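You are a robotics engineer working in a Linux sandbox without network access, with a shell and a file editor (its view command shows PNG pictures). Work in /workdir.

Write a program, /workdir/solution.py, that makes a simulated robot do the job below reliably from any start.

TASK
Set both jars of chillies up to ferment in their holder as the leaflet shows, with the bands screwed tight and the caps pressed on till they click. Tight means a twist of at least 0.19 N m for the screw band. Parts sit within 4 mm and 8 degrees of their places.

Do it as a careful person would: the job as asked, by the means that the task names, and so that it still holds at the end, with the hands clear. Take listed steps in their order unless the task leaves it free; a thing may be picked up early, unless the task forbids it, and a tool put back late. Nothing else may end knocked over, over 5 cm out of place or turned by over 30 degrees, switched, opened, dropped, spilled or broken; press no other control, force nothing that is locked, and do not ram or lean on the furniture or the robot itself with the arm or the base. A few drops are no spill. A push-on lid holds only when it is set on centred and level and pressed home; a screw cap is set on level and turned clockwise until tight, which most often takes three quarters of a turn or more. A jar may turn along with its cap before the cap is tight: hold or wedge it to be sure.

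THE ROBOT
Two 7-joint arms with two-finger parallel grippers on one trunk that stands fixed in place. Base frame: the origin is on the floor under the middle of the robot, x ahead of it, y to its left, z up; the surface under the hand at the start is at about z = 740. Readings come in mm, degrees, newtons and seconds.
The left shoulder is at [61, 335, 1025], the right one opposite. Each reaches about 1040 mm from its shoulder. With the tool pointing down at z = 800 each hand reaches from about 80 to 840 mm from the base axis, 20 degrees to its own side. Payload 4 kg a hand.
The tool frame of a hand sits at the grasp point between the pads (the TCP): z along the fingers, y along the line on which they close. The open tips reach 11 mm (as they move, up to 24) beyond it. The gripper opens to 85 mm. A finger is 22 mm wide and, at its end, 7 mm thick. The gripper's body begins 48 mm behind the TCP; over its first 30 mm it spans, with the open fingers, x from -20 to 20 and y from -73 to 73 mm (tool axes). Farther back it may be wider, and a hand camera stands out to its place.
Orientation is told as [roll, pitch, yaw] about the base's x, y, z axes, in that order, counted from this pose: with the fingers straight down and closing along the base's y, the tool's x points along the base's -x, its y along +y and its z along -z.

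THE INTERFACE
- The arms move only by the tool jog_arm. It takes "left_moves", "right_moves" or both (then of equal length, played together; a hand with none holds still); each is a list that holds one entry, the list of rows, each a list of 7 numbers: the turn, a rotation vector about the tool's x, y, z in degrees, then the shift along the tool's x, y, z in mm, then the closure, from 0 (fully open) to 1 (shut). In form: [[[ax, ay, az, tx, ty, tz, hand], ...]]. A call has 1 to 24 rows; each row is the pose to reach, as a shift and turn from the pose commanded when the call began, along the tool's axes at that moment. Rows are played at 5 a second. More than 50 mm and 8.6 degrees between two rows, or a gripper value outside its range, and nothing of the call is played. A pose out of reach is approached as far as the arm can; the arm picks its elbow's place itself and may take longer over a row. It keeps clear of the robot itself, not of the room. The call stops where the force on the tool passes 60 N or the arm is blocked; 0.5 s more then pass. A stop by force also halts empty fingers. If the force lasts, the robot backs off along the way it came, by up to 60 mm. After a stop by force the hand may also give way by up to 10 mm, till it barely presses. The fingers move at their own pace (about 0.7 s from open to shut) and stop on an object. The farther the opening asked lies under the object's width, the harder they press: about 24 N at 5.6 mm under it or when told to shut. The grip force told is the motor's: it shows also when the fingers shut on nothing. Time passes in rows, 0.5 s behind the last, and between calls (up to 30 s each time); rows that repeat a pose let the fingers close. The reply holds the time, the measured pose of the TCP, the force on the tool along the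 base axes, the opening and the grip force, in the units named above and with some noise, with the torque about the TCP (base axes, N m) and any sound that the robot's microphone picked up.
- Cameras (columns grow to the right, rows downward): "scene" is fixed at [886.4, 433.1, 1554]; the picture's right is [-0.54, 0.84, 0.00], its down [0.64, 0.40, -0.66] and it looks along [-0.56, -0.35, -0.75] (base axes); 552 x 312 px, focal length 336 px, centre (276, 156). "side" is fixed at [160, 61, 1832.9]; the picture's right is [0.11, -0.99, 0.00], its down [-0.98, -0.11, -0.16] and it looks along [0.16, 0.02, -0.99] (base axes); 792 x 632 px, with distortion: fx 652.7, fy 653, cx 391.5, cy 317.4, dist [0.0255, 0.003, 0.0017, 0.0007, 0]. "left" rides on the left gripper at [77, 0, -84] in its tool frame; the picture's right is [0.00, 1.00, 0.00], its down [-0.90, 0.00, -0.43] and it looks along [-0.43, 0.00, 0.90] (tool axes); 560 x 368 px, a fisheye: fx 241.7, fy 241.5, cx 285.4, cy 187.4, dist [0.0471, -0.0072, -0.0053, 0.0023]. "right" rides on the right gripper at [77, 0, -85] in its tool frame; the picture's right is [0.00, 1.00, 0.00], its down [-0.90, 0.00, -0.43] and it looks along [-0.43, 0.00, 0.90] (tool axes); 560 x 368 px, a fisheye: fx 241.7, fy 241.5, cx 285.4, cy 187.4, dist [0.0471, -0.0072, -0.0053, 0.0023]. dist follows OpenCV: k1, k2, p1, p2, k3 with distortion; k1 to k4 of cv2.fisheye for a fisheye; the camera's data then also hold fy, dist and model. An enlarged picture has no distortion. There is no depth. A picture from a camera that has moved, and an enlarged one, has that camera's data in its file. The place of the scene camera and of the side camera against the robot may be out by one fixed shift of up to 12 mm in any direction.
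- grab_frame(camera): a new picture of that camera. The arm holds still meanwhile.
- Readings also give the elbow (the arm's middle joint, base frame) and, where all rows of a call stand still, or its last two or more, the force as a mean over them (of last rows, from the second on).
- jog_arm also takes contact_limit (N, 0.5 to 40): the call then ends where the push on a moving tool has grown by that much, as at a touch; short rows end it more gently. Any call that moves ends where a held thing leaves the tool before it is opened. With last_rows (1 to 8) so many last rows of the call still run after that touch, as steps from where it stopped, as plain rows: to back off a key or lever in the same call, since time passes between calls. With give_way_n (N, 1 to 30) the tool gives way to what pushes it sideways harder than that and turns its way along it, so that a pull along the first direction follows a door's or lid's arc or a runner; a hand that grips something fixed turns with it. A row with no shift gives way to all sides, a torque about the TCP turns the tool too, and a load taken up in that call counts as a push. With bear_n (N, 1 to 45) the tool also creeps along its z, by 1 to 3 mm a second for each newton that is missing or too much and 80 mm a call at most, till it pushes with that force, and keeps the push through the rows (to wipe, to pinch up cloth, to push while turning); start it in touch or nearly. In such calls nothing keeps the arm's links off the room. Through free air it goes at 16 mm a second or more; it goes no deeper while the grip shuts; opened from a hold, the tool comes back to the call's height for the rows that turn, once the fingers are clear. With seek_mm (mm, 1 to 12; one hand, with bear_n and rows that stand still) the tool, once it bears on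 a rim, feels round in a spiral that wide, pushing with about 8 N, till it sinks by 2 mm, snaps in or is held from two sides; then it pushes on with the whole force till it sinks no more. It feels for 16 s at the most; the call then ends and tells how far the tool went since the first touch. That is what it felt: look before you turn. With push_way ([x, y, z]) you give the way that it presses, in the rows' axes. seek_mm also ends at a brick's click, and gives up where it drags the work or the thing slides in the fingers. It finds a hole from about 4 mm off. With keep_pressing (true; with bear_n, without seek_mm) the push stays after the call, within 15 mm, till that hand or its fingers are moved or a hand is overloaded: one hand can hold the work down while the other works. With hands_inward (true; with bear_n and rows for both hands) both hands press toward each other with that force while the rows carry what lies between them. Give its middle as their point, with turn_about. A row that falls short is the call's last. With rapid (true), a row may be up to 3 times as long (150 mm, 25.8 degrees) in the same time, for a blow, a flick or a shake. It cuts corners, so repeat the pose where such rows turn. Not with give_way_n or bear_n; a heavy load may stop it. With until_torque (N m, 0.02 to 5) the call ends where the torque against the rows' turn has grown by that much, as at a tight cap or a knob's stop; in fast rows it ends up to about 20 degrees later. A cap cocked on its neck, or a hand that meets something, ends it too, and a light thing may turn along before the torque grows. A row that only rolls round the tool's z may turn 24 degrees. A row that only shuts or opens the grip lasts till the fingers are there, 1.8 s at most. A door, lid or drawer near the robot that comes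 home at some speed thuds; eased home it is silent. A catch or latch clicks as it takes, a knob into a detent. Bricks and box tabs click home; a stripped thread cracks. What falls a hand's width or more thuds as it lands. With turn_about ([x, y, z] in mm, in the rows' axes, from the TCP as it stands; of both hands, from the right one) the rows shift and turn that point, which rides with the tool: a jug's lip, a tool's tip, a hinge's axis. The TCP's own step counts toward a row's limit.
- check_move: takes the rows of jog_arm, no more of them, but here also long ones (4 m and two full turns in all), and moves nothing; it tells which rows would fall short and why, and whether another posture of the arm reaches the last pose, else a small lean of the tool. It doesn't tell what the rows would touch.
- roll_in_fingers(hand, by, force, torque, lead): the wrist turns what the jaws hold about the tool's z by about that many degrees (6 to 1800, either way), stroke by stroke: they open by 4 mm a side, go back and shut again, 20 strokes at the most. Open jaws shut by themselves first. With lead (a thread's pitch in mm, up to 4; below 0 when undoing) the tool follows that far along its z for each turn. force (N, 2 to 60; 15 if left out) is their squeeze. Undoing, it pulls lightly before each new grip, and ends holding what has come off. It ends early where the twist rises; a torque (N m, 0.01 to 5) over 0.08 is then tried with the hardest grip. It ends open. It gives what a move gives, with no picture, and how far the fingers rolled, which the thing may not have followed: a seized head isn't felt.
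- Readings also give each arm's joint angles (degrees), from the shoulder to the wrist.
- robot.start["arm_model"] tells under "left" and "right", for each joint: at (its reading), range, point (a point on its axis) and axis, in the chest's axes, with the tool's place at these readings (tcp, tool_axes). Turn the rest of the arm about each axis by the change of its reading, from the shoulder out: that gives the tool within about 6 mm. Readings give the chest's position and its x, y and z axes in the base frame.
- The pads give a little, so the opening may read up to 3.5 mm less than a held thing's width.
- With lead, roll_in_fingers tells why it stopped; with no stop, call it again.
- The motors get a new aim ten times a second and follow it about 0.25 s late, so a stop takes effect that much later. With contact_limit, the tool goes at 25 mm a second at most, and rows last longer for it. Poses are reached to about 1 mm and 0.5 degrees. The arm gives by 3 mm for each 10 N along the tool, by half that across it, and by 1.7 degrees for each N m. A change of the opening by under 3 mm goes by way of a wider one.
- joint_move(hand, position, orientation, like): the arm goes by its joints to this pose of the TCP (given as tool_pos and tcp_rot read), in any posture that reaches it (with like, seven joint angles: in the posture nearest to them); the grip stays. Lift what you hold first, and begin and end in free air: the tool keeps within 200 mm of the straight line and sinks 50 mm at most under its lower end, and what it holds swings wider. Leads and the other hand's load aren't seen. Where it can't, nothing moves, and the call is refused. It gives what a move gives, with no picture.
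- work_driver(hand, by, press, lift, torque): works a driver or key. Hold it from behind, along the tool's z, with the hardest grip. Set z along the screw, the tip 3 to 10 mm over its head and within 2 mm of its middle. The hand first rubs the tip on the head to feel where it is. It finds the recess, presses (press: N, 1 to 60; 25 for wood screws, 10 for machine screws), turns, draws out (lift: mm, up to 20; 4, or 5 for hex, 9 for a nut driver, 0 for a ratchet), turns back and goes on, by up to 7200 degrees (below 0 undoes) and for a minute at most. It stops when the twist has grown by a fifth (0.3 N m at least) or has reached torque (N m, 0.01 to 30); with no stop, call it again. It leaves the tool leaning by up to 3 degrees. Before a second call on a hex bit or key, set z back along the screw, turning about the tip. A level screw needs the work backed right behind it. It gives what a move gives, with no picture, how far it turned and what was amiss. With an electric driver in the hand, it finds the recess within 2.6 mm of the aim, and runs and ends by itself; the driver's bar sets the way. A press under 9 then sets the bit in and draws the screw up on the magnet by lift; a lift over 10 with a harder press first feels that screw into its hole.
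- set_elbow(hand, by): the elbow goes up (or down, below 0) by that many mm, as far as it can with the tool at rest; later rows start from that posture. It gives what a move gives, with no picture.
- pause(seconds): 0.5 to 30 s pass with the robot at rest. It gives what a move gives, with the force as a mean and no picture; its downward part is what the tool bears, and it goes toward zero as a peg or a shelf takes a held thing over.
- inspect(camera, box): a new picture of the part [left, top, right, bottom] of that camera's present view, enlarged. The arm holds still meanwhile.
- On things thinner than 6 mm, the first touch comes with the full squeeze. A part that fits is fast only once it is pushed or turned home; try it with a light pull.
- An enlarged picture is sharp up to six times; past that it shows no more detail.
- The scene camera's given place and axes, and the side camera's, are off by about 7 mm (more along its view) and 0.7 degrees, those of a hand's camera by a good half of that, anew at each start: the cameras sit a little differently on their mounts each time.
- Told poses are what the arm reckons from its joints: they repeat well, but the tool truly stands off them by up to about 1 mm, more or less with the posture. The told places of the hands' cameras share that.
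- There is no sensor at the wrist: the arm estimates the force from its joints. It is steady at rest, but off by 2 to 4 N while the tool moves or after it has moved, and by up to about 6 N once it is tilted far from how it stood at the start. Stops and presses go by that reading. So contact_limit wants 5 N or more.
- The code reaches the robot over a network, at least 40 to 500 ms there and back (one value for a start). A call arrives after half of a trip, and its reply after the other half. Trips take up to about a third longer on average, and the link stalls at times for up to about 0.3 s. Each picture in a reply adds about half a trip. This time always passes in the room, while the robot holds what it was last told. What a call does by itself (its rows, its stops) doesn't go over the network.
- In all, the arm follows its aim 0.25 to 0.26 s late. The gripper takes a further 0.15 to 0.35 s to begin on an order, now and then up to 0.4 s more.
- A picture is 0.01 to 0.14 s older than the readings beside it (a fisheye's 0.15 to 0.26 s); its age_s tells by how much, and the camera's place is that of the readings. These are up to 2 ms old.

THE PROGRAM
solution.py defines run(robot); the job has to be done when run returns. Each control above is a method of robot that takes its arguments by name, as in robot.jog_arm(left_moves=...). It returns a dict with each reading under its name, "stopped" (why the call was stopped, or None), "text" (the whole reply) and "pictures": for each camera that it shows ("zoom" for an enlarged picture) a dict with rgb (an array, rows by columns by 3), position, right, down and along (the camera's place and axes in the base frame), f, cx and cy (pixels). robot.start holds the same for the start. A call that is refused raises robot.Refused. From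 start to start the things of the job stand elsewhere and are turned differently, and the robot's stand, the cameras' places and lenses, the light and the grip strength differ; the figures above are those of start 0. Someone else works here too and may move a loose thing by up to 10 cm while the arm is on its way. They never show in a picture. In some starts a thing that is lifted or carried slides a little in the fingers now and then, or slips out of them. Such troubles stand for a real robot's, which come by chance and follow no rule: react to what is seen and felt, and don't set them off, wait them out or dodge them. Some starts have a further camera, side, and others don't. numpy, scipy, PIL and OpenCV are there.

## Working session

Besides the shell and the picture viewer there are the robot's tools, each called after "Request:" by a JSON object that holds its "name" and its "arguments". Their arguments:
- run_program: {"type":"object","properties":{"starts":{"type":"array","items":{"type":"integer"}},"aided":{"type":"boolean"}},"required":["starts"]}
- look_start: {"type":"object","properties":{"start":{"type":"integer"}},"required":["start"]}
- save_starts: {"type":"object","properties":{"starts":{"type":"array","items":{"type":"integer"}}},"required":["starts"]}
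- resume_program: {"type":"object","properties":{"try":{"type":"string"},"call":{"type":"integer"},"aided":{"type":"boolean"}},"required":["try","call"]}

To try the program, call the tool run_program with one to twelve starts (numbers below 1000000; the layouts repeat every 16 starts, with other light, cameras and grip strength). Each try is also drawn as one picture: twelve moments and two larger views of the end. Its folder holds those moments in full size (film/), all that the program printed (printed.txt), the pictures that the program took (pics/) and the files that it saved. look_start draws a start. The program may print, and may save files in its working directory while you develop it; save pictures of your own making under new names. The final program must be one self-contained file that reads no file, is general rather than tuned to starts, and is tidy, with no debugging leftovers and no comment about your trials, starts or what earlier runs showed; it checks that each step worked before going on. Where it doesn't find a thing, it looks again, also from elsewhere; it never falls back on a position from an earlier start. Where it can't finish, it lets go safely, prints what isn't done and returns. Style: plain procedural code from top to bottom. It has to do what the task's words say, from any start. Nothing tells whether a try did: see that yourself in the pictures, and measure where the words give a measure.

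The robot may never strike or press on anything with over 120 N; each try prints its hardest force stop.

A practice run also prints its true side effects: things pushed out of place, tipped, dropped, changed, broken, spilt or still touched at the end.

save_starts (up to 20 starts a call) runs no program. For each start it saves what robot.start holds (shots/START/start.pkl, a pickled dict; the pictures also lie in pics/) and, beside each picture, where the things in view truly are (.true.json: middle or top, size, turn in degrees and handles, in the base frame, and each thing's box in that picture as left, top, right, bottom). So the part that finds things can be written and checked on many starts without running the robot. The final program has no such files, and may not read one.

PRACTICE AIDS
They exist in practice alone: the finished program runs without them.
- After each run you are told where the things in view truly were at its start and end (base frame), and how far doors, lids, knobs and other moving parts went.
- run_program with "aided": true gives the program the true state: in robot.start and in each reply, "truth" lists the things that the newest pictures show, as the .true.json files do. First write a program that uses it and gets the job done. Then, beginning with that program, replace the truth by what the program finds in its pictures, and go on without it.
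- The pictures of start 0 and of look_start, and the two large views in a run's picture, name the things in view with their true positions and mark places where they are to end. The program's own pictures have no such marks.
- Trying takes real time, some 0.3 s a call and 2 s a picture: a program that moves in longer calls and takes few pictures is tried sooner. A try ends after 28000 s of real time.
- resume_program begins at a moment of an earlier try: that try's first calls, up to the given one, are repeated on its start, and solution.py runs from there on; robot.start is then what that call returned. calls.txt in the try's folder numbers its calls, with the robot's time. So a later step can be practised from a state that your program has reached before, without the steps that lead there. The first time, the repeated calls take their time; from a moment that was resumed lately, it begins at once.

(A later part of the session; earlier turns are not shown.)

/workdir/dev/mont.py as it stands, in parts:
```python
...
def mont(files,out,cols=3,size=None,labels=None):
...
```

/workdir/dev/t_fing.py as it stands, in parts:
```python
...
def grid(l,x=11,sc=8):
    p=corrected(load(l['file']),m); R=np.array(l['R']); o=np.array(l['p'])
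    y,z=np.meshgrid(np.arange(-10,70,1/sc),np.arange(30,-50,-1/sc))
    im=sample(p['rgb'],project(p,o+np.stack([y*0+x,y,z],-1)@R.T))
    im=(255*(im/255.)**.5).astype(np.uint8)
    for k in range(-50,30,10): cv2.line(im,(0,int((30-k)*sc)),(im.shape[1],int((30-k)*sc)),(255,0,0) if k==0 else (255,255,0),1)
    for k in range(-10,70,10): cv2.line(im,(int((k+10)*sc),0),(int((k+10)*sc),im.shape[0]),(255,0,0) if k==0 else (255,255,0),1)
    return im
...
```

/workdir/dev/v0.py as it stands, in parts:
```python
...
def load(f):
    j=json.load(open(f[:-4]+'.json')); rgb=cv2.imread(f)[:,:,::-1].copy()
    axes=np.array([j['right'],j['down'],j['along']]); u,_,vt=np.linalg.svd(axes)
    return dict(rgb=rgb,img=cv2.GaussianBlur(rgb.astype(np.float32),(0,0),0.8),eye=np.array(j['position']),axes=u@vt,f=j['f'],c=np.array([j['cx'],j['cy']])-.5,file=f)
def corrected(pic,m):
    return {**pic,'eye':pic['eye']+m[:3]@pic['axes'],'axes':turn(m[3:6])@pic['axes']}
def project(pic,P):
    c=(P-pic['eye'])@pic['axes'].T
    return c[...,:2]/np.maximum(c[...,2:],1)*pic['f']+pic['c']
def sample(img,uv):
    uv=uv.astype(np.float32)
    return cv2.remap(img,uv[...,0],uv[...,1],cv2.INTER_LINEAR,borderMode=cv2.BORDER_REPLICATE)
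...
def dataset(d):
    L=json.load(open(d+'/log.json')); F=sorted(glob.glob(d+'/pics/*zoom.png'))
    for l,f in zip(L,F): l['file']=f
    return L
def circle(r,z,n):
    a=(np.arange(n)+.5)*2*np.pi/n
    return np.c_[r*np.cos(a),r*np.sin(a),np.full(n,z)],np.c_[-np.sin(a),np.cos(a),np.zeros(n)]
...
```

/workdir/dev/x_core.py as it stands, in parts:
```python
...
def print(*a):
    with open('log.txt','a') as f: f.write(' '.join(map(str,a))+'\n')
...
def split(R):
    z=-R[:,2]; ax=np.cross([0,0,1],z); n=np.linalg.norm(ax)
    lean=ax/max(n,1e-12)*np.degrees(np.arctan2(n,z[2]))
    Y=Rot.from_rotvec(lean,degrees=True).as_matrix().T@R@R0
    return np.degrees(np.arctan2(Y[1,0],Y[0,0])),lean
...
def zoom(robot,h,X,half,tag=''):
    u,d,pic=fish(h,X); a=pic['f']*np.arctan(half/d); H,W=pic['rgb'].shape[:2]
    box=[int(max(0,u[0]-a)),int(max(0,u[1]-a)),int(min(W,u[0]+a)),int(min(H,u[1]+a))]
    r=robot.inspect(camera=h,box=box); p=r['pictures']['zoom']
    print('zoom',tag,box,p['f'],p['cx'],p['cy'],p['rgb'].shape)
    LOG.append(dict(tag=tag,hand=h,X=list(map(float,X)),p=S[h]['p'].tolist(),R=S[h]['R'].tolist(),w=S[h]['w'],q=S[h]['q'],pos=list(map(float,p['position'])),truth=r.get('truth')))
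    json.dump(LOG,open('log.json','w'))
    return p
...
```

View /tmp/m.png

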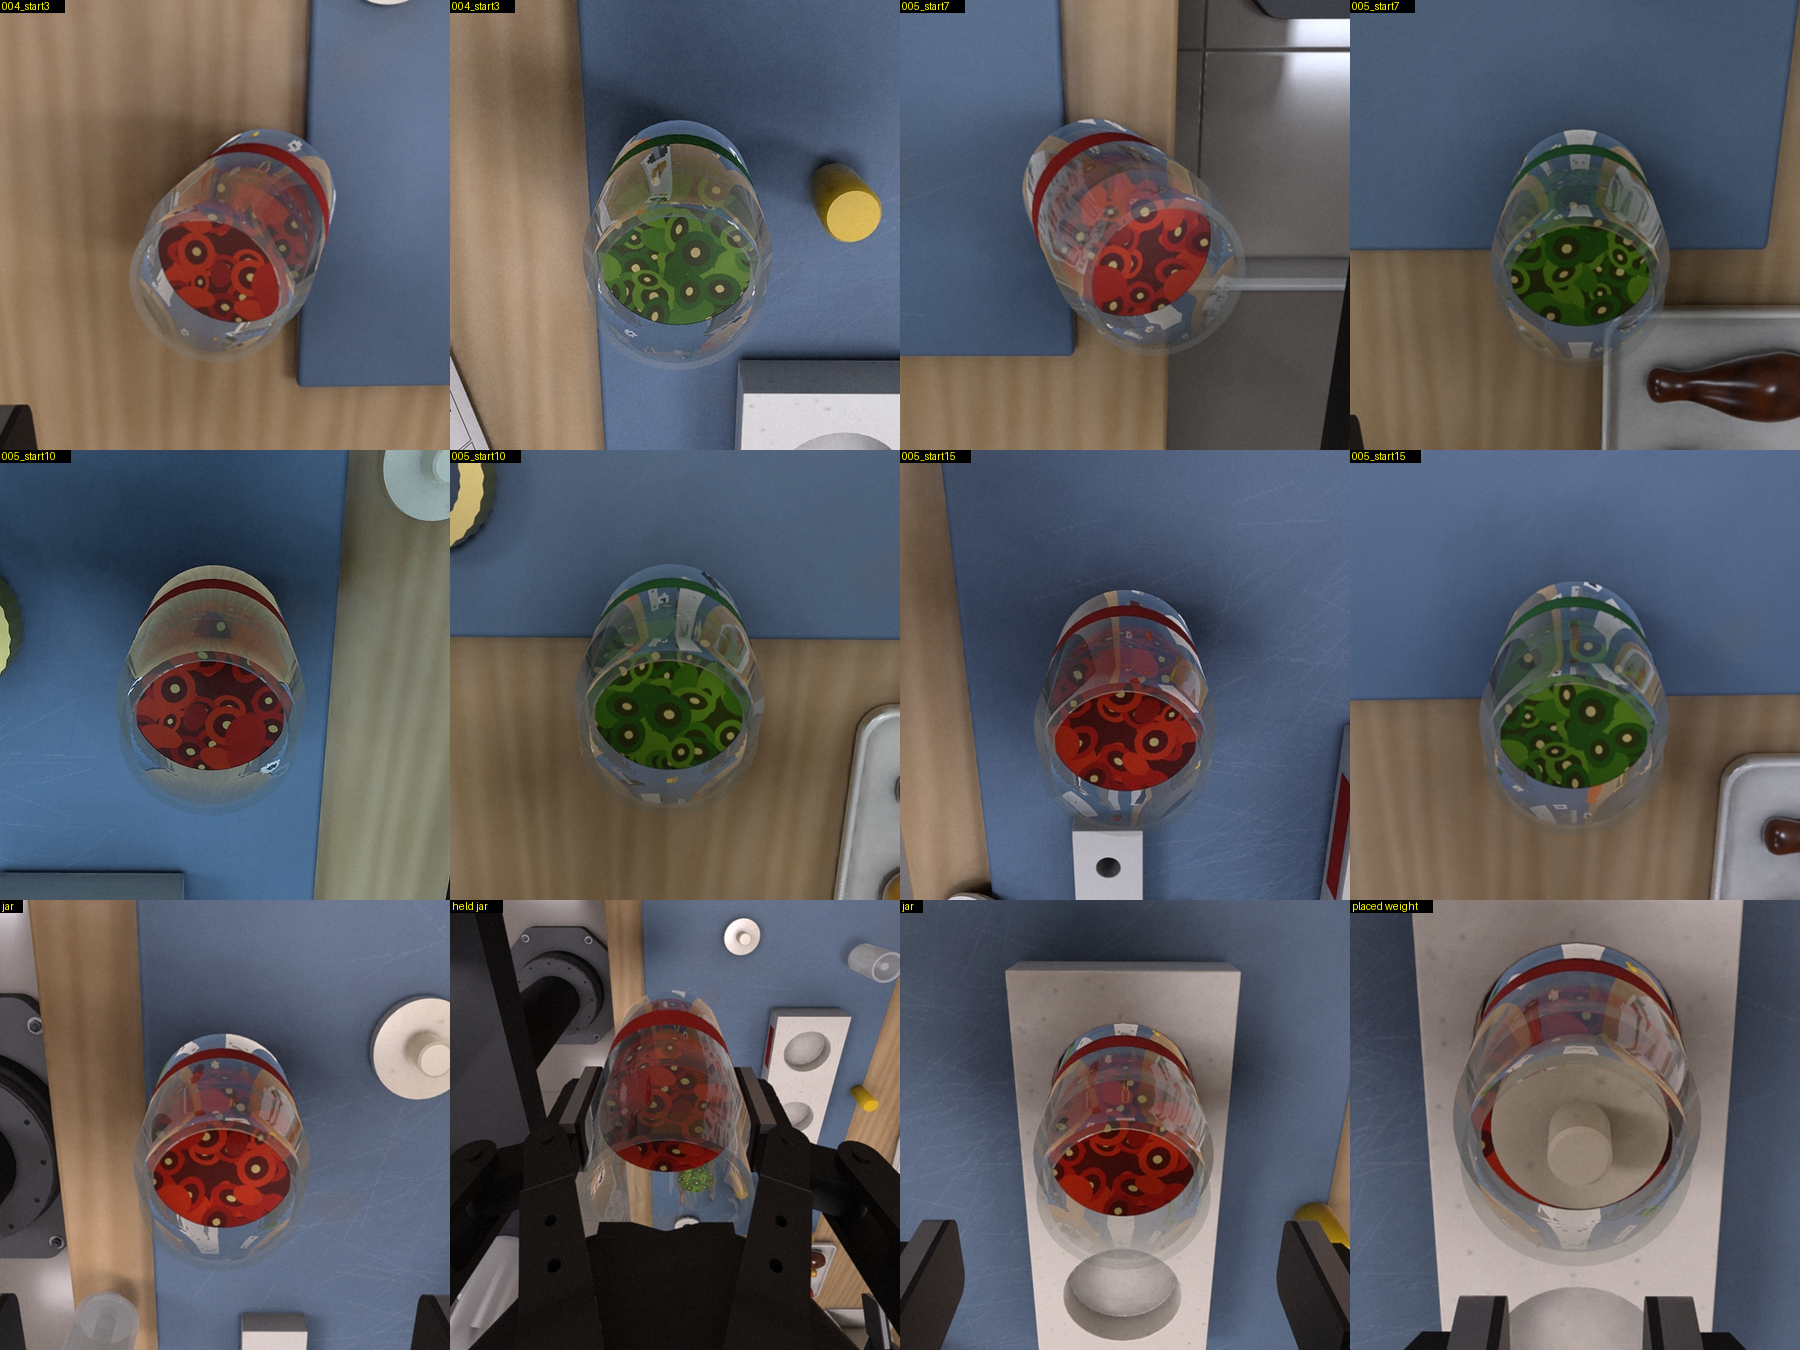

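```bash
cd /workdir; cat dev/t_cal.py; python3 - <<'EOF'
import json,pickle,numpy as np
np.set_printoptions(precision=1,suppress=True,linewidth=200)
s=pickle.load(open('shots/0/start.pkl','rb'))
m=s['arm_model']['left']
print(m if len(str(m))<2500 else m.keys())
L=json.load(open('runs/004_start3/log.json'))
t=L[7]['truth']; print(type(t)); T=t['things'] if isinstance(t,dict) else t
for a in T[:12]: print(a)
for k in range(16):
    T=json.load(open(f'shots/{k}/pics/000_scene.true.json')); T=T['things'] if isinstance(T,dict) else T
    print(k,[(t['name'][:6],t['centre'],t['size'],t['yaw']) for t in T if t['name'] in('leaflet','jar holder')])
EOF
```

```text
import sys,pickle,time; sys.path.insert(0,'dev')
from v0 import *
np.set_printoptions(precision=2,suppress=True,linewidth=200)
C={}
for d in sorted(glob.glob('runs/00[45]_start*')):
    L=dataset(d)
    for h in ('left','right'):
        ls=[l for l in L if l['tag']=='calib' and l['hand']==h]; pics=[load(l['file']) for l in ls]
        X=np.array(ls[0]['X']); t=time.time()
        x,m=calibrate(pics,np.r_[X,0],free=True)
        C[d,h]=x
        print(d[-7:],h[0],x[:6],x[6:10]-np.r_[X,0],x[12:],np.array(m),'%.1f'%(time.time()-t))
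pickle.dump(C,open('dev/cal.pkl','wb'))
{'at': [15.69, 12.99, 28.92, 82.84, -6.41, 85.78, -166.82], 'range': [[-175.0, 175.0], [-126.0, 126.0], [-175.0, 175.0], [2.0, 145.0], [-175.0, 175.0], [-117.0, 117.0], [-175.0, 175.0]], 'point': [[60.0, 330.0, -128.4], [61.5, 335.2, 0.0], [108.7, 328.5, 205.0], [155.6, 309.5, 409.3], [359.5, 350.4, 393.2], [462.4, 374.1, 385.4], [462.5, 373.5, 217.9]], 'axis': [[0.0, 0.0, -1.0], [0.2704, 0.9627, 0.0], [0.2165, -0.0608, 0.9744], [-0.217, 0.9701, 0.1087], [0.9714, 0.2256, -0.0739], [-0.2264, 0.974, -0.0025], [0.0003, -0.0025, -1.0]], 'slides': [False, False, False, False, False, False, False], 'tcp': [462.6, 373.1, 75.9], 'tool_axes': [[-1.0, 0.0018, -0.0003], [0.0018, 1.0, -0.0025], [0.0003, -0.0025, -1.0]]}
<class 'list'>
{'name': 'red chilli jar', 'centre': [657.0, 444.0, 795.0], 'size': [58.0, 58.0, 100.0], 'yaw': 171.0, 'tilt': 14, 'foot_top_z': [738.0, 851.0]}
{'name': 'pickling weight', 'centre': [603.0, 349.0, 763.0], 'size': [41.0, 41.0, 26.0], 'yaw': -76.0, 'tilt': 0, 'foot_top_z': [750.0, 776.0]}
{'name': 'grommet lid', 'centre': [472.0, 525.0, 762.0], 'size': [49.0, 49.0, 24.0], 'yaw': 118.0, 'tilt': 0, 'foot_top_z': [750.0, 774.0]}
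{'name': 'airlock cup', 'centre': [439.0, 447.0, 783.0], 'size': [32.0, 32.0, 66.0], 'yaw': 167.0, 'tilt': 0, 'foot_top_z': [750.0, 816.0]}
{'name': 'airlock bell', 'centre': [290.0, 208.0, 758.0], 'size': [22.0, 22.0, 36.0], 'yaw': 63.0, 'tilt': 0, 'foot_top_z': [740.0, 776.0]}
{'name': 'green chilli jar', 'centre': [592.0, -24.0, 800.0], 'size': [58.0, 58.0, 100.0], 'yaw': -105.0, 'tilt': 0, 'foot_top_z': [750.0, 850.0]}
{'name': 'pickling weight', 'centre': [530.0, -228.0, 760.0], 'size': [41.0, 41.0, 26.0], 'yaw': 43.0, 'tilt': 28, 'foot_top_z': [735.0, 786.0]}
{'name': 'grommet lid', 'centre': [373.0, -63.0, 762.0], 'size': [49.0, 49.0, 24.0], 'yaw': 156.0, 'tilt': 0, 'foot_top_z': [750.0, 774.0]}
{'name': 'airlock cup', 'centre': [548.0, 318.0, 783.0], 'size': [32.0, 32.0, 66.0], 'yaw': -170.0, 'tilt': 0, 'foot_top_z': [750.0, 816.0]}
{'name': 'airlock bell', 'centre': [529.0, -25.0, 768.0], 'size': [22.0, 22.0, 36.0], 'yaw': 80.0, 'tilt': 0, 'foot_top_z': [750.0, 786.0]}
{'name': 'screw band', 'centre': [421.0, 357.0, 758.0], 'size': [57.0, 57.0, 16.0], 'yaw': -16.0, 'tilt': 0, 'foot_top_z': [750.0, 766.0]}
{'name': 'airlock cap', 'centre': [355.0, 442.0, 756.0], 'size': [39.0, 39.0, 12.0], 'yaw': 38.0, 'tilt': 0, 'foot_top_z': [750.0, 762.0]}
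0 [('jar ho', [470.0, 60.0, 765.0], [210.0, 90.0, 30.0], -90.0)]
1 [('jar ho', [520.0, 10.0, 765.0], [210.0, 90.0, 30.0], -90.0)]
2 [('jar ho', [520.0, 60.0, 765.0], [210.0, 90.0, 30.0], -90.0)]
3 [('jar ho', [520.0, 160.0, 765.0], [210.0, 90.0, 30.0], -90.0)]
4 [('jar ho', [470.0, 60.0, 765.0], [210.0, 90.0, 30.0], -90.0), ('leafle', [722.0, 161.0, 873.0], [420.0, 193.0, 265.0], -88.0)]
5 [('jar ho', [570.0, 160.0, 765.0], [210.0, 90.0, 30.0], -90.0)]
6 [('jar ho', [470.0, 60.0, 765.0], [210.0, 90.0, 30.0], -90.0)]
7 [('jar ho', [520.0, -40.0, 765.0], [210.0, 90.0, 30.0], -90.0)]
8 [('leafle', [722.0, 105.0, 873.0], [420.0, 193.0, 265.0], -85.0), ('jar ho', [470.0, 10.0, 765.0], [210.0, 90.0, 30.0], -90.0)]
9 [('jar ho', [520.0, 60.0, 765.0], [210.0, 90.0, 30.0], -90.0)]
10 [('jar ho', [520.0, 10.0, 765.0], [210.0, 90.0, 30.0], -90.0)]
11 [('jar ho', [570.0, 60.0, 765.0], [210.0, 90.0, 30.0], -90.0)]
12 [('jar ho', [570.0, 10.0, 765.0], [210.0, 90.0, 30.0], -90.0)]
13 [('jar ho', [520.0, 160.0, 765.0], [210.0, 90.0, 30.0], -90.0)]
14 [('jar ho', [570.0, 110.0, 765.0], [210.0, 90.0, 30.0], -90.0)]
15 [('jar ho', [570.0, 110.0, 765.0], [210.0, 90.0, 30.0], -90.0)]
```

```bash
cd /workdir; cat > dev/t_col.py <<'EOF'
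import sys,pickle; sys.path.insert(0,'dev')
from v0 import *
import matplotlib; matplotlib.use('Agg'); import matplotlib.pyplot as plt
C=pickle.load(open('dev/cal.pkl','rb'))
FACE={'jar':[(8,70),(14,70)],'weight':[(15,9)],'lid':[(19,9)],'grom':[(8.5,24)],'band':[(24,16)],'cap':[(12,12)],'bell':[(5,36)],'cup':[(15,66)]}
D={}
def add(k,p,P,W):
    uv=project(p,P)
    if uv.min()<5 or uv[:,0].max()>555 or uv[:,1].max()>500: return
    c=sample(p['img'],uv[None])[0]/W; ref=np.median(p['img']/W)
    D.setdefault(k,[]).append(np.r_[np.median(np.c_[np.log((c[:,0]+.03)/(c[:,1]+.03)),np.log((c[:,2]+.03)/(c[:,1]+.03)),c.max(1)],0),ref])
for (d,h),m in C.items():
    L=[l for l in dataset(d) if l['hand']==h]
    W=[]
    for l in L:
        if l['tag']=='calib':
            p=corrected(load(l['file']),m); W.append(np.median(sample(p['img'],project(p,m[6:9]+circle(15,0,20)[0])[None])[0],0))
    W=np.array(W); print(d[-7:],h[0],W.mean(0).round(),(W[:,0]/W[:,1]).std().round(3),W[:,1].round())
    W=W.mean(0); W=W/W[1]*200
    for l in L:
        if l['tag']=='calib' or l['tag']=='first': continue
        p=corrected(load(l['file']),m)
        add('holder',p,m[6:9]+circle(15,0,20)[0],W)
        for y in (-300,-200,200,300):
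            add('board',p,m[6:9]+[-50,y,-30]+circle(60,0,20)[0],W); add('wood',p,m[6:9]+[130,y,-40]+circle(10,0,20)[0],W)
        for t in l['truth']:
            k=t['name'].split()[-1]
            if k in FACE and t['tilt']<3:
                for kk in [k]+(['grom'] if k=='lid' else []):
                    add(kk if k!='jar' else t['name'][:3],p,np.vstack([circle(r,z,20)[0] for r,z in FACE[kk]])+[*t['centre'][:2],t['foot_top_z'][0]],W)
f,a=plt.subplots(1,2,figsize=(17,8))
cols=plt.cm.tab20(np.arange(20))[[0,2,4,6,8,10,12,14,16,18,1,3]]
for (k,v),c in zip(D.items(),cols):
    v=np.array(v); a[0].plot(v[:,0],v[:,1],'.',label=k,color=c); a[1].plot(v[:,1],v[:,2],'.',color=c)
    print(k,len(v),np.percentile(v,[3,50,97],axis=0).T.round(2).tolist())
a[0].legend(); a[0].grid(); a[1].grid(); plt.tight_layout(); plt.savefig('/tmp/m.png',dpi=80)
EOF
python3 dev/t_col.py
```

```text
Traceback (most recent call last):
  File "/workdir/dev/t_col.py", line 3, in <module>
    import matplotlib; matplotlib.use('Agg'); import matplotlib.pyplot as plt
    ^^^^^^^^^^^^^^^^^
ModuleNotFoundError: No module named 'matplotlib'
```

```bash
cd /workdir; sed -i '/matplotlib/d' dev/t_col.py; sed -i '/^f,a=plt/,$d' dev/t_col.py; cat >> dev/t_col.py <<'EOF'
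im=np.full((800,1500,3),255,np.uint8)
cols=[(255,0,0),(0,160,0),(0,0,255),(255,140,0),(160,0,200),(0,180,180),(0,0,0),(140,90,40),(255,100,200),(130,130,130),(170,170,0),(0,60,120)]
for g in np.arange(-2.5,2.01,.5):
    x=int(300+g*280); y=int(200-g*280); cv2.line(im,(x,0),(x,800),(220,)*3); cv2.line(im,(0,y),(1500,y),(220,)*3); cv2.putText(im,str(g),(x,790),0,.4,(0,0,0)); cv2.putText(im,str(g),(0,y),0,.4,(0,0,0))
for i,((k,v),c) in enumerate(zip(D.items(),cols)):
    v=np.array(v); cv2.putText(im,k,(760,20+i*20),0,.6,c,2)
    for a in v: cv2.circle(im,(int(300+a[0]*280),int(200-a[1]*280)),2,c,-1); cv2.circle(im,(int(900+a[2]*450),int(200-a[1]*280)),2,c,-1)
    print(k,len(v),np.percentile(v,[3,50,97],axis=0).T.round(2).tolist())
cv2.imwrite('/tmp/m.png',im[:,:,::-1])
EOF
python3 dev/t_col.py
```

```text
_start0 l [197. 194. 196.] 0.006 [192. 170. 187. 182. 200. 236.]
_start0 r [207. 197. 194.] 0.007 [196. 173. 193. 167. 222. 234.]
start12 l [150. 153. 154.] 0.008 [151. 116. 142. 122. 168. 219.]
start12 r [137. 139. 142.] 0.008 [136. 113. 117. 123. 157. 188.]
_start3 l [177. 170. 168.] 0.012 [161. 146. 141. 153. 202. 220.]
_start3 r [186. 183. 186.] 0.008 [178. 135. 183. 166. 201. 236.]
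_start1 l [154. 145. 142.] 0.01 [150. 123. 127. 116. 159. 195.]
_start1 r [168. 156. 152.] 0.008 [152. 139. 140. 143. 171. 193.]
start10 l [139. 162. 173.] 0.006 [165. 139. 141. 134. 174. 218.]
start10 r [161. 161. 160.] 0.009 [163. 137. 138. 140. 180. 207.]
start11 l [159. 152. 150.] 0.008 [148. 141. 139. 138. 155. 194.]
start11 r [183. 185. 188.] 0.006 [165. 152. 182. 176. 197. 237.]
start13 l [145. 141. 146.] 0.008 [132. 119. 124. 126. 145. 197.]
start13 r [145. 145. 152.] 0.008 [125. 116. 136. 122. 172. 198.]
start15 l [151. 147. 152.] 0.011 [143. 118. 144. 133. 162. 183.]
start15 r [169. 169. 177.] 0.009 [155. 148. 152. 146. 190. 221.]
_start2 l [164. 165. 171.] 0.005 [161. 144. 167. 150. 180. 187.]
_start2 r [179. 177. 180.] 0.005 [156. 160. 160. 157. 210. 218.]
_start7 l [168. 167. 168.] 0.006 [162. 140. 156. 156. 178. 207.]
_start7 r [147. 147. 147.] 0.007 [147. 129. 127. 125. 155. 200.]
holder 20 [[-0.01, -0.0, 0.0], [0.0, 0.01, 0.01], [0.85, 1.01, 1.16], [0.43, 0.52, 0.62]]
board 61 [[-0.21, -0.19, -0.17], [0.2, 0.21, 0.23], [0.49, 0.61, 0.79], [0.42, 0.52, 0.64]]
wood 96 [[0.04, 0.15, 0.66], [-0.58, -0.21, -0.04], [0.43, 0.68, 0.87], [0.38, 0.52, 0.64]]
weight 44 [[0.01, 0.02, 0.04], [-0.1, -0.06, -0.04], [0.54, 0.83, 1.06], [0.36, 0.51, 0.63]]
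lid 37 [[-0.02, -0.01, 0.0], [-0.0, 0.01, 0.03], [0.62, 0.84, 1.12], [0.36, 0.51, 0.63]]
grom 37 [[-0.07, -0.03, 0.0], [0.06, 0.09, 0.13], [0.13, 0.23, 0.37], [0.36, 0.51, 0.63]]
cup 49 [[-0.07, -0.05, -0.0], [0.01, 0.05, 0.1], [0.64, 0.74, 0.94], [0.41, 0.51, 0.64]]
band 45 [[-0.03, 0.11, 0.13], [-0.54, -0.42, -0.33], [0.59, 1.0, 1.27], [0.3, 0.49, 0.63]]
cap 45 [[0.47, 0.59, 0.73], [-0.95, -0.51, -0.22], [0.56, 0.8, 1.06], [0.33, 0.5, 0.62]]
red 20 [[0.41, 0.9, 1.2], [-0.18, -0.11, 0.05], [0.4, 0.57, 0.83], [0.39, 0.5, 0.59]]
bell 45 [[0.13, 0.16, 0.19], [-1.79, -1.07, -0.55], [0.56, 0.88, 1.16], [0.3, 0.49, 0.6]]
gre 23 [[-0.36, -0.27, -0.1], [-1.21, -0.57, -0.07], [0.28, 0.45, 0.81], [0.38, 0.49, 0.59]]
```

View /tmp/m.png

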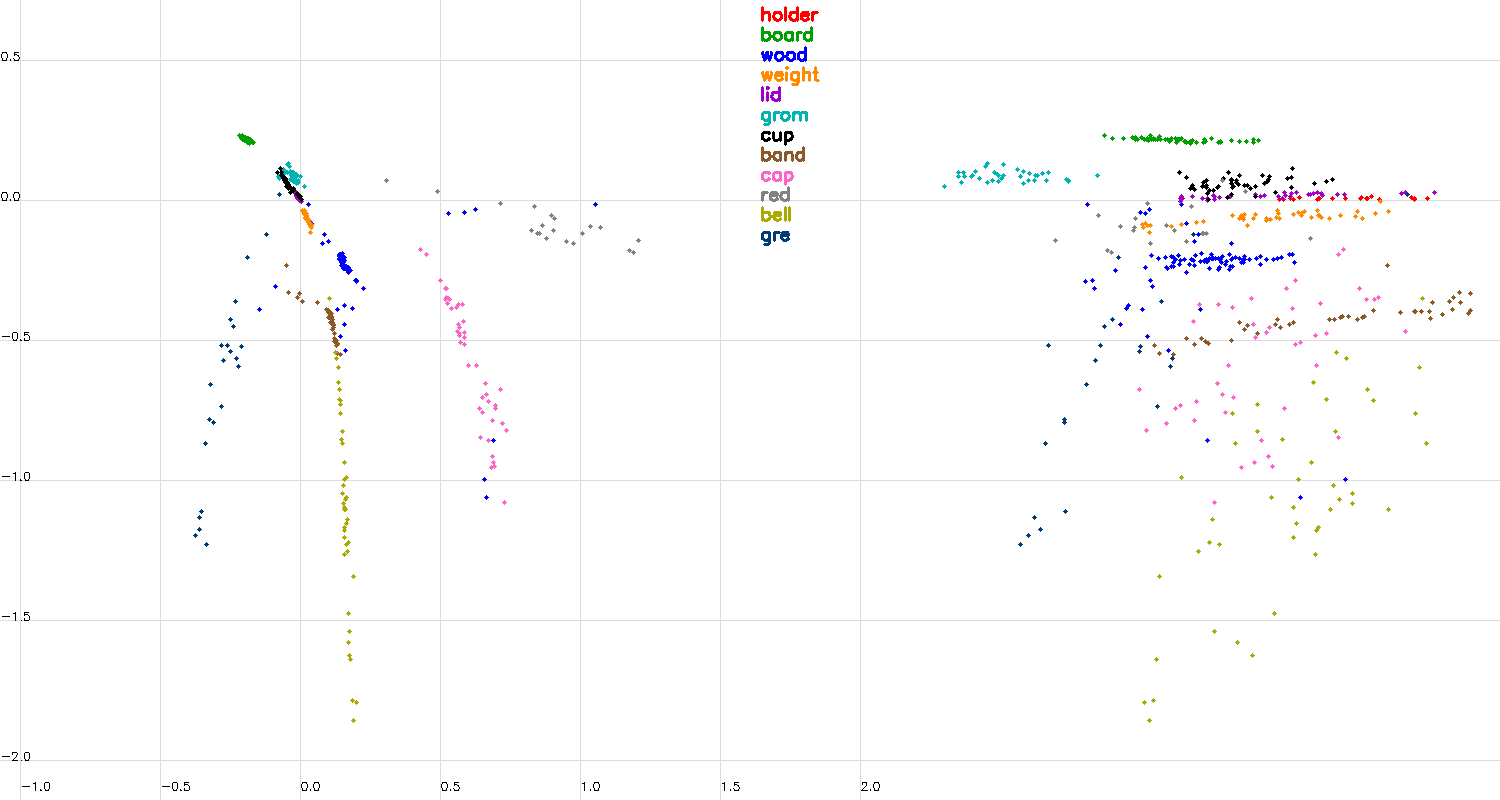

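```bash
cd /workdir; cat > dev/a_head.py <<'EOF'
"""Sets two jars of chillies up to ferment, as the leaflet shows.

All lengths are mm and all angles degrees, in the robot's base frame. Every part is a body of
revolution: its pose is the centre of its foot (pos) and the direction from foot to top (axis).
"""
import cv2
import numpy as np
from scipy.optimize import least_squares
from scipy.spatial import cKDTree
from scipy.spatial.transform import Rotation

UP = np.array([0.0, 0.0, 1.0])
TABLE_Z, BOARD_Z, HOLDER_Z, POCKET_FLOOR_Z = 740.0, 750.0, 780.0, 762.0
HOLDER_HALF, POCKET_OFFSET, POCKET_RADIUS = (45.0, 105.0), 55.0, 30.0

# Colours as ranges of log(R/G), log(B/G) and brightness in a white-balanced picture.
COLOURS = {
    'blue': ((-.32, -.13), (.15, .35), (.15, 9)),
    'pale': ((-.11, .08), (-.14, .13), (.42, 9)),
    'white': ((-.06, .04), (-.03, .07), (.42, 9)),
    'cream': ((-.02, .07), (-.15, -.02), (.42, 9)),
    'black': ((-.16, .10), (-.10, .20), (0, .40)),
    'gold': ((-.10, .16), (-.70, -.28), (.25, 9)),
    'yellow': ((.03, .30), (-9, -.48), (.25, 9)),
    'orange': ((.36, .90), (-9, -.14), (.35, 9)),
    'red': ((.35, 9), (-.45, .25), (.10, 9)),
    'green': ((-9, -.13), (-9, .05), (.08, 9)),
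}

# rings: circular edges (r, z); walls: cylinder sides (r, z0, z1); solids: (r0, r1, z0, z1);
# skin: (colour, r, z) where that colour shows; spot: (colour, r0, r1, z) of its telling face.
JAR = dict(height=100, radius=29.1, rings=[(29.2, 30), (29.2, 46), (25.5, 70), (21.5, 100)], walls=[],
           solids=[(0, 29.1, 0, 70), (21.5, 25.4, 71, 100)], colour_inside=[1, -1, 1, 1])
SHAPES = {
    'red jar': dict(JAR, tint='red', skin=[('red', 29.2, 38), ('red', 12, 70), ('red', 22, 70)], spot=('red', 0, 20, 70)),
    'green jar': dict(JAR, tint='green', skin=[('green', 29.2, 38), ('green', 12, 70), ('green', 22, 70)], spot=('green', 0, 20, 70)),
    'weight': dict(height=26, radius=20.5, rings=[(20.5, 9), (20.5, 1.4), (6, 26), (7, 9)], walls=[(7, 9, 25)],
                   solids=[(0, 20.5, 1.4, 9), (0, 7, 9, 25)], skin=[('cream', 17, 9), ('cream', 3, 26)], spot=('cream', 0, 18, 9)),
    'lid': dict(height=24, radius=24.4, rings=[(24.4, 9), (24.4, 6), (10, 24), (10, 9)], walls=[(10, 9, 24)],
                solids=[(0, 24.4, 6, 9), (0, 10, 9, 24)], skin=[('white', 20, 9), ('black', 6, 24)], spot=('black', 0, 9, 18)),
    'band': dict(height=16, radius=28.4, rings=[(27.85, 16), (19.8, 16), (28.3, 0)], walls=[],
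                 solids=[(19.8, 27.9, 0, 16)], skin=[('gold', 22.5, 16), ('gold', 25.5, 16)], spot=('gold', 21, 27, 16)),
    'cup': dict(height=66, radius=16, rings=[(15.9, 66), (14, 66), (4.05, 61), (16, 17)], walls=[(16, 17, 66)],
                solids=[(14, 16, 17, 66)], skin=[('pale', 15, 66), ('pale', 2, 61)], spot=('ridge', 13.5, 16.5, 66)),
    'bell': dict(height=36, radius=10.9, rings=[(9.6, 36), (10.9, 1)], walls=[(10.9, 2, 33)],
                 solids=[(0, 10.9, 1, 33), (0, 9.6, 0, 36)], skin=[('yellow', 6, 36), ('yellow', 10.9, 26)], spot=('yellow', 0, 9, 28)),
    'cap': dict(height=12, radius=19.5, rings=[(18.95, 12), (19.5, 0)], walls=[],
                solids=[(0, 19, 0, 12)], skin=[('orange', 8, 12), ('orange', 16, 12)], spot=('orange', 0, 17, 12)),
}


# ---------------------------------------------------------------- geometry

def turn(vector):
    return Rotation.from_rotvec(vector, degrees=True).as_matrix()


def unit(v):
    return v / np.maximum(np.linalg.norm(v, axis=-1, keepdims=True), 1e-12)


def heading(angle):
    return np.array([np.cos(np.radians(angle)), np.sin(np.radians(angle)), 0.0])


def angle_between(a, b):
    return np.degrees(np.arctan2(np.linalg.norm(np.cross(a, b)), np.dot(a, b)))


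def lean_to(axis):
    """The rotation vector that tips the vertical onto this axis."""
    return unit(np.cross(UP, axis)) * angle_between(UP, axis)


def circle(r, z, n):
    """Points on a circle about the z axis, and their tangents."""
    a = (np.arange(n) + .5) * 2 * np.pi / n
    return np.c_[r * np.cos(a), r * np.sin(a), np.full(n, z)], np.c_[-np.sin(a), np.cos(a), np.zeros(n)]


def middle(part):
    return part['pos'] + part['axis'] * SHAPES[part['kind']]['height'] / 2


EOF
cat > dev/b_vis.py <<'EOF'
# ---------------------------------------------------------------- pictures

def remounted(pic, mount):
    """The picture with its camera shifted and turned by the mounting error."""
    return {**pic, 'eye': pic['eye'] + mount[:3] @ pic['axes'], 'axes': turn(mount[3:6]) @ pic['axes']}


def prepare(raw, white):
    """A white-balanced picture with its pinhole camera."""
    u, _, vt = np.linalg.svd(np.array([raw['right'], raw['down'], raw['along']]))
    image = cv2.GaussianBlur((raw['rgb'] / white).astype(np.float32), (0, 0), .8)
    smooth = cv2.GaussianBlur(image, (0, 0), .8) + .03
    tones = np.log(smooth[..., 0] / smooth[..., 1]), np.log(smooth[..., 2] / smooth[..., 1]), smooth.max(2) - .03
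    return dict(image=image, tones=tones, eye=np.array(raw['position'], float), axes=u @ vt, f=raw['f'],
                centre=np.array([raw['cx'], raw['cy']]) - .5, clear=np.ones(image.shape[:2], np.float32), layers={})


def project(pic, points):
    c = (points - pic['eye']) @ pic['axes'].T
    return c[..., :2] / np.maximum(c[..., 2:], 1) * pic['f'] + pic['centre']


def sample(image, uv, border=cv2.BORDER_CONSTANT):
    uv = uv.astype(np.float32)
    return cv2.remap(image, uv[..., 0], uv[..., 1], cv2.INTER_LINEAR, borderMode=border)


def layer(pic, name):
    """How much each pixel shows a colour, a thin bright line, or a jar's tint."""
    if name not in pic['layers']:
        red, blue, _ = pic['tones']
        if name == 'ridge':
            size = 2 * int(3 * pic['f'] / (pic['eye'][2] - HOLDER_Z)) + 1
            value = np.minimum(6 * cv2.morphologyEx(pic['image'].min(2), cv2.MORPH_TOPHAT, np.ones((size, size))), 1)
        elif name == 'red tint':
            value = np.clip(red - .3, 0, .5)
        elif name == 'green tint':
            value = np.clip(-red - .5 * np.maximum(blue, -.4) - .15, 0, .4)
        else:
            value = np.all([(t > low) & (t < high) for t, (low, high) in zip(pic['tones'], COLOURS[name])], 0)
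        pic['layers'][name] = value.astype(np.float32)
    return pic['layers'][name]


def plan_grid(centre, half, step):
    x, y = np.meshgrid(*[c + np.arange(-h, h + 1, step) for c, h in zip(centre[:2], half)])
    return np.dstack([x, y, np.zeros_like(x)])


def from_above(pic, image, grid, z):
    """The image laid onto the level plane z."""
    return sample(image * pic['clear'], project(pic, grid + z * UP))


def find_edges(pic, image, points, tangents, reach, sense=None):
    """The best edge within reach (pixels) of each outline point: place, normal and weight."""
    uv = project(pic, points)
    along = unit(project(pic, points + .1 * tangents) - uv)
    normal = along[:, ::-1] * [1, -1]
    step = .5 if reach < 6 else 1.0
    s = np.arange(-reach - 1, reach + 1.01, step)
    line = uv[:, None] + s[:, None] * normal[:, None]
    profile = sum(sample(image, line + a * along[:, None], cv2.BORDER_REPLICATE) for a in (-1.5, 0, 1.5)) / 3
    slope = 100 * (profile[:, 2:] - profile[:, :-2]) / step
    g = np.linalg.norm(slope, axis=2) if sense is None else np.maximum(slope * sense[:, None], 0)
    s = s[1:-1]
    peak = g * (g >= np.roll(g, 1, 1)) * (g >= np.roll(g, -1, 1))
    k = 1 + np.argmax((np.sqrt(peak) * np.exp(-.7 * (s / reach) ** 2))[:, 1:-1], axis=1)
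    i = np.arange(len(k))
    before, top, after = g[i, k - 1], g[i, k], g[i, k + 1]
    shift = s[k] + step * np.clip(.5 * (before - after) / np.minimum(before - 2 * top + after, -1e-6), -1, 1)
    weight = np.clip((peak[i, k] - 1) / 4, 0, 1) * (sample(pic['clear'], uv[None])[0] > .99)
    return uv + shift[:, None] * normal, normal, weight


# ---------------------------------------------------------------- fitting the parts

def in_sight(shape, points, eye):
    """Which points of a part its own body does not hide; all in the part's frame."""
    ray = points[:, None] + unit(eye - points)[:, None] * np.r_[np.arange(.8, 6, .6), np.arange(6, 70, 2)][:, None]
    r, z = np.hypot(ray[..., 0], ray[..., 1]), ray[..., 2]
    hidden = [((r > r0 + .1 * np.sign(r0 - .01)) & (r < r1 - .1) & (z > z0 + .1) & (z < z1 - .1)).any(1)
              for r0, r1, z0, z1 in shape['solids']]
    return ~np.any(hidden, 0)


def outline(shape, eye):
    """The part's visible edges in its own frame: points, tangents and the number of their ring."""
    curves = [circle(r, z, max(16, int(2.4 * r))) for r, z in shape['rings']]
    distance, bearing = np.hypot(*eye[:2]), np.degrees(np.arctan2(eye[1], eye[0]))
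    for r, z0, z1 in shape['walls']:
        if distance > 1.05 * r:
            z = np.linspace(z0, z1, int((z1 - z0) / 2.6) + 2)[1:-1, None]
            for side in (-1, 1):
                curves.append((r * heading(bearing + side * np.degrees(np.arccos(r / distance))) + z * UP, UP + 0 * z))
    points, tangents = np.vstack([c[0] for c in curves]), np.vstack([c[1] for c in curves])
    ring = np.concatenate([np.full(len(c[0]), n) for n, c in enumerate(curves)])
    keep = in_sight(shape, points, eye)
    if 'tint' in shape:
        ray = points - eye
        onto_chillies = points + ray * ((70 - points[:, 2]) / ray[:, 2])[:, None]
        keep &= (ring < 3) | (np.hypot(*onto_chillies[:, :2].T) < 25)
    return points[keep], tangents[keep], ring[keep]


def match(pic, part, reach):
    """The part's outline and the edges found near it; reach is in mm."""
    shape, frame = SHAPES[part['kind']], turn(lean_to(part['axis']))
    points, tangents, ring = outline(shape, (pic['eye'] - part['pos']) @ frame)
    points, tangents = points @ frame.T + part['pos'], tangents @ frame.T
    reach = max(1.5, np.round(reach * pic['f'] / np.linalg.norm(pic['eye'] - middle(part))))
    image, sense = pic['image'], None
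    if 'tint' in shape:
        image, sense = layer(pic, shape['tint'] + ' tint'), -np.array(shape['colour_inside'])[ring]
    return points, reach, *find_edges(pic, image, points, tangents, reach, sense)


def rate(pic, part):
    """From 0 to 1: how well the picture shows the part's edges and colours at this pose."""
    shape, frame = SHAPES[part['kind']], turn(lean_to(part['axis']))
    points, reach, edges, _, weight = match(pic, part, .5)
    uv = project(pic, points)
    shown = sample(pic['clear'], uv[None])[0] > .99
    if shown.mean() < .5:
        return 0.0
    on_edge = np.sqrt(weight) * (np.linalg.norm(edges - uv, axis=1) < .75 * reach)
    colours = []
    for colour, r, z in shape['skin']:
        points = circle(r, z, 32)[0]
        uv = project(pic, points @ frame.T + part['pos'])[None]
        keep = in_sight(shape, points, (pic['eye'] - part['pos']) @ frame) & (sample(pic['clear'], uv)[0] > .99)
        if keep.sum() > 4:
            colours.append(sample(layer(pic, colour), uv)[0, keep].mean())
    return float(on_edge[shown].mean() * min(1, 1.25 * np.mean(colours or [0])))


def fit(pics, part, reach=4.0, slack=(30, 10, 20)):
    """Moves a part onto its edges in the pictures; slack is how far it may go sideways, up and in tilt."""
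    first, part = part, dict(part)
    stiffness = np.square(3 / np.array([slack[0], slack[0], slack[1]] + [np.radians(slack[2])] * 3))
    for near in [r for r in (8, 5.5, 4, 3, 2, 1.3, .8, .5, .4) if r <= reach]:
        rows, gaps, weights, scales = [], [], [], []
        for pic in pics:
            points, pixels, edges, normal, weight = match(pic, part, near)
            c = (points - pic['eye']) @ pic['axes'].T
            pull = np.c_[normal, -(normal * c[:, :2]).sum(1) / c[:, 2]] * (pic['f'] / c[:, 2:]) @ pic['axes']
            rows.append(np.c_[pull, np.cross(points - part['pos'], pull)])
            gaps.append(((edges - project(pic, points)) * normal).sum(1))
            weights.append(weight)
            scales.append(np.full(len(weight), max(.7, pixels / 3)))
        rows, gaps, weights, scales = (np.concatenate(a) for a in (rows, gaps, weights, scales))
        strayed = np.r_[part['pos'] - first['pos'], np.cross(first['axis'], part['axis'])]
        x = np.zeros(6)
        for _ in range(5):
            w = weights / (1 + ((rows @ x - gaps) / scales) ** 2) / scales ** 2
            x = np.linalg.solve(rows.T @ (w[:, None] * rows) + np.diag(stiffness), rows.T @ (w * gaps) - stiffness * strayed)
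        part.update(pos=part['pos'] + x[:3], axis=turn(np.degrees(x[3:])) @ part['axis'])
    part['score'] = np.mean([rate(pic, part) for pic in pics])
    return part


def spots(pic, kind, grid, face=None):
    """Places, best first, where the picture shows the telling face of this kind of part."""
    colour, r0, r1, z = face or SHAPES[kind]['spot']
    step = grid[0, 1, 0] - grid[0, 0, 0]
    r = np.hypot(*np.mgrid[-20:21, -20:21]) * step
    inside, around = (r >= r0) & (r <= r1), (r > r1 + 3) & (r < r1 + 8) | (r < r0 - 3)
    plane = from_above(pic, layer(pic, colour), grid, BOARD_Z - 3 + z)
    response = cv2.filter2D(plane, -1, inside / inside.sum() - around / around.sum())
    peaks = np.argwhere((response > .2) & (response == cv2.dilate(response, np.ones((15, 15)))))
    peaks = sorted(peaks, key=lambda p: -response[tuple(p)])[:6]
    return [grid[tuple(p)] + (BOARD_Z - 3 + z) * UP for p in peaks]


def resting(pic, kind, spot, axis, height):
    """A part with this axis whose point at this height on the axis is seen at the spot."""
    shape, tilt = SHAPES[kind], np.radians(angle_between(UP, axis))
    floor = BOARD_Z - 3 if tilt < .01 or tilt > 1 else TABLE_Z
    z = floor + height * np.cos(tilt) + shape['radius'] * np.sin(tilt)
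    seen = pic['eye'] + (spot - pic['eye']) * (z - pic['eye'][2]) / (spot[2] - pic['eye'][2])
    return dict(kind=kind, pos=seen - height * axis, axis=axis)


def best_pose(pic, kind, spot):
    """The best fit of a part seen at the spot: standing, tipped on an edge or lying."""
    height = SHAPES[kind]['spot'][3]
    best = fit([pic], resting(pic, kind, spot, UP, height), 5.5, (30, 3, 3))
    if kind == 'cup' or best['score'] > .85:
        return best
    tilt, count = (90, 6) if kind == 'bell' else (15, 8) if 'jar' in kind else (22, 8)
    for way in np.arange(count) * (30 if kind == 'bell' else 45):
        guess = resting(pic, kind, spot, turn(tilt * heading(way)) @ UP, 18 if kind == 'bell' else height)
        other = fit([pic], guess, 5.5, (30, 3, 10))
        if other['score'] > best['score'] + .05 * (angle_between(UP, best['axis']) < 5):
            best = other
    return best


EOF
cat > dev/off.py <<'EOF'
import sys,pickle,json,glob,time,re
import numpy as np, cv2
np.set_printoptions(precision=2,suppress=True,linewidth=200)
exec(open('/workdir/dev/a_head.py').read()+open('/workdir/dev/b_vis.py').read())
sys.path.insert(0,'/workdir/dev'); from mont import mont
C=pickle.load(open('/workdir/dev/cal.pkl','rb'))
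def raw(f):
    j=json.load(open(f[:-4]+'.json')); j['rgb']=cv2.imread(f)[:,:,::-1].copy(); return j
def dataset(d):
    L=json.load(open(d+'/log.json')); F=sorted(glob.glob(d+'/pics/*zoom.png'))
    for l,f in zip(L,F): l['file']=f
    return L
WH={}
def white(d,h):
    if (d,h) not in WH:
        m=C[d,h]; W=[]
        for l in dataset(d):
            if l['hand']==h and l['tag']=='calib':
                p=remounted(prepare(raw(l['file']),np.ones(3)),m); W.append(np.median(sample(p['image'],project(p,m[6:9]+circle(15,0,20)[0])[None])[0],0))
        W=np.mean(W,0); WH[d,h]=W/W[1]*200
    return WH[d,h]
def tip(w): return np.sqrt(55**2-(w/2-7)**2)-31.1
def getpic(d,l):
    r=raw(l['file']); p=remounted(prepare(r,white(d,l['hand'])),C[d,l['hand']]); p['rgb']=r['rgb']
    w=l['w']
    for s in (-1,1):
        for hx,th,z1 in ((12,8,1),(20,32,-30)):
            P=np.array([[x,s*y,z] for x in (-hx,hx) for y in (w/2-1,w/2+th+7) for z in (tip(w)+z1,-60)])@np.array(l['R']).T+l['p']
            cv2.fillConvexPoly(p['clear'],cv2.convexHull(project(p,P).astype(np.int32)),0)
    return p
def kindof(n): return n[:-11]+' jar' if n.endswith('jar') else n.split()[-1]
def truths(l): return [dict(t,kind=kindof(t['name'])) for t in l['truth'] if kindof(t['name']) in SHAPES]
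def draw(pic,part,im=None,col=(0,255,0),rad=12):
    im=pic['rgb'].copy() if im is None else im
    for u in project(pic,match(pic,part,1)[0]): cv2.circle(im,tuple((u*16).round().astype(int)),rad,col,-1,cv2.LINE_AA,4)
    return im
EOF
cat > dev/t_close.py <<'EOF'
exec(open('dev/off.py').read())
only=sys.argv[1:]; R={}; ims=[];lab=[]
for d in sorted({k[0] for k in C}):
    for l in dataset(d):
        k=kindof(l['tag'])
        if k not in SHAPES or (only and k.split()[-1] not in only): continue
        T=[t for t in truths(l) if t['kind']==k]
        if not T: continue
        t=min(T,key=lambda t:np.linalg.norm(np.array(t['centre'])-l['X']))
        if np.linalg.norm(np.array(t['centre'])-l['X'])>10: continue
        p=getpic(d,l); t0=time.time()
        S=spots(p,k,plan_grid(np.array(l['X']),(60,60),1.5))
        F=[best_pose(p,k,s) for s in S[:2]]
        if not F: print('NOSPOT',d,k,t['tilt']); ims.append(p['rgb']); lab.append('nospot'); continue
        b=max(F,key=lambda f:f['score']); b=fit([p],b,2,(30,30,30))
        e=middle(b)-t['centre']; ta=angle_between(UP,b['axis'])
        R.setdefault(k,[]).append([*e,ta-t['tilt'],b['score'],time.time()-t0])
        if np.abs(e[:2]).max()>2.2 or abs(e[2])>4 or abs(ta-t['tilt'])>4 or b['score']<.6:
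            print(d[5:],k,e,'tilt %.1f/%d score %.2f'%(ta,t['tilt'],b['score'])); ims.append(draw(p,b,rad=22)); lab.append(d[5:]+k)
for k,v in R.items(): v=np.array(v); print(k,len(v),'med',np.median(v,0),'mad',1.48*np.median(abs(v-np.median(v,0)),0),'minscore',v[:,4].min().round(2))
if ims: mont(ims[:15],'/tmp/m.png',5,360,lab)
EOF
python3 dev/t_close.py
```

```text
004_start0 red jar [-1.23 15.79 -8.77] tilt 16.0/0 score 0.19
004_start0 lid [-2.31 -0.43 -1.36] tilt 0.2/0 score 0.97
004_start0 band [-3.63 -0.63 -0.47] tilt 0.2/0 score 0.99
004_start0 cap [-4.21  1.04 -0.41] tilt 1.0/0 score 0.99
004_start0 green jar [  2.26   4.94 -11.02] tilt 1.6/0 score 0.16
004_start0 bell [ 3.49 -0.06  0.62] tilt 97.3/89 score 0.75
004_start0 weight [-43.6   34.91   5.12] tilt 5.8/17 score 0.17
NOSPOT runs/004_start12 cup 90
004_start12 green jar [  2.17   5.65 -11.49] tilt 1.6/0 score 0.20
004_start3 red jar [10.19 11.65  1.38] tilt 13.5/14 score 0.14
004_start3 cap [0.6  3.05 6.47] tilt 21.9/23 score 0.97
004_start3 green jar [-0.17  0.71 16.88] tilt 3.2/0 score 0.10
005_start1 weight [ 2.24 -0.27  0.87] tilt 0.2/0 score 0.95
005_start1 red jar [ 1.09  1.12 13.07] tilt 3.0/0 score 0.12
005_start1 green jar [ 2.03 -2.99  4.03] tilt 0.1/0 score 0.11
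005_start1 bell [ 2.45  0.2  -0.24] tilt 0.4/0 score 0.95
005_start10 bell [  0.27 -12.48  10.16] tilt 3.0/89 score 0.53
005_start10 band [-0.35  2.62  0.38] tilt 0.1/0 score 0.97
005_start10 red jar [ 0.42 -4.29 11.34] tilt 12.7/0 score 0.15
005_start10 weight [0.15 2.49 0.3 ] tilt 0.3/0 score 0.96
005_start10 green jar [-0.32 -8.14 10.04] tilt 12.4/0 score 0.24
005_start11 red jar [ 0.12 -0.25 18.11] tilt 3.3/0 score 0.09
005_start11 green jar [ 0.08 -0.95 20.3 ] tilt 1.2/0 score 0.11
005_start11 bell [ 4.96 -0.07  0.22] tilt 92.1/89 score 0.77
005_start13 red jar [-0.82 15.62 -2.12] tilt 17.6/0 score 0.31
005_start13 green jar [  1.43  -7.58 -11.77] tilt 5.6/0 score 0.26
005_start15 red jar [ 3.54 -5.91 -5.01] tilt 3.5/0 score 0.11
005_start15 green jar [  1.2   -7.81 -11.37] tilt 3.8/0 score 0.25
005_start2 red jar [ 2.06 -0.39 17.22] tilt 1.9/0 score 0.09
005_start7 red jar [-7.56  9.55  2.75] tilt 13.9/16 score 0.17
005_start7 green jar [ 0.06  1.72 20.  ] tilt 1.0/0 score 0.11
red jar 9 med [0.42 1.12 2.75 3.28 0.14 0.13] mad [ 2.42 10.4  12.72  5.6   0.04  0.02] minscore 0.09
cup 19 med [-0.28  0.56 -0.11  0.4   1.    0.04] mad [0.75 0.74 0.37 0.16 0.   0.  ] minscore 0.99
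lid 20 med [-0.01  0.25 -0.1   0.23  0.97  0.14] mad [0.48 1.02 0.42 0.15 0.01 0.15] minscore 0.94
band 20 med [-0.   -0.24  0.36  0.41  0.99  0.02] mad [0.71 0.72 0.21 0.15 0.01 0.  ] minscore 0.83
weight 20 med [0.08 0.04 0.71 0.17 0.95 0.02] mad [0.46 0.94 0.74 0.11 0.02 0.  ] minscore 0.17
cap 20 med [-0.38  0.13  0.58  1.15  0.99  0.02] mad [1.14 1.1  0.57 0.2  0.02 0.  ] minscore 0.97
green jar 9 med [ 1.2  -0.95  4.03  1.6   0.16  0.12] mad [ 1.58  8.7  22.79  2.16  0.08  0.  ] minscore 0.1
bell 20 med [ 0.24 -0.02 -0.29  0.27  0.94  0.02] mad [1.26 0.68 0.79 0.24 0.04 0.  ] minscore 0.53
```

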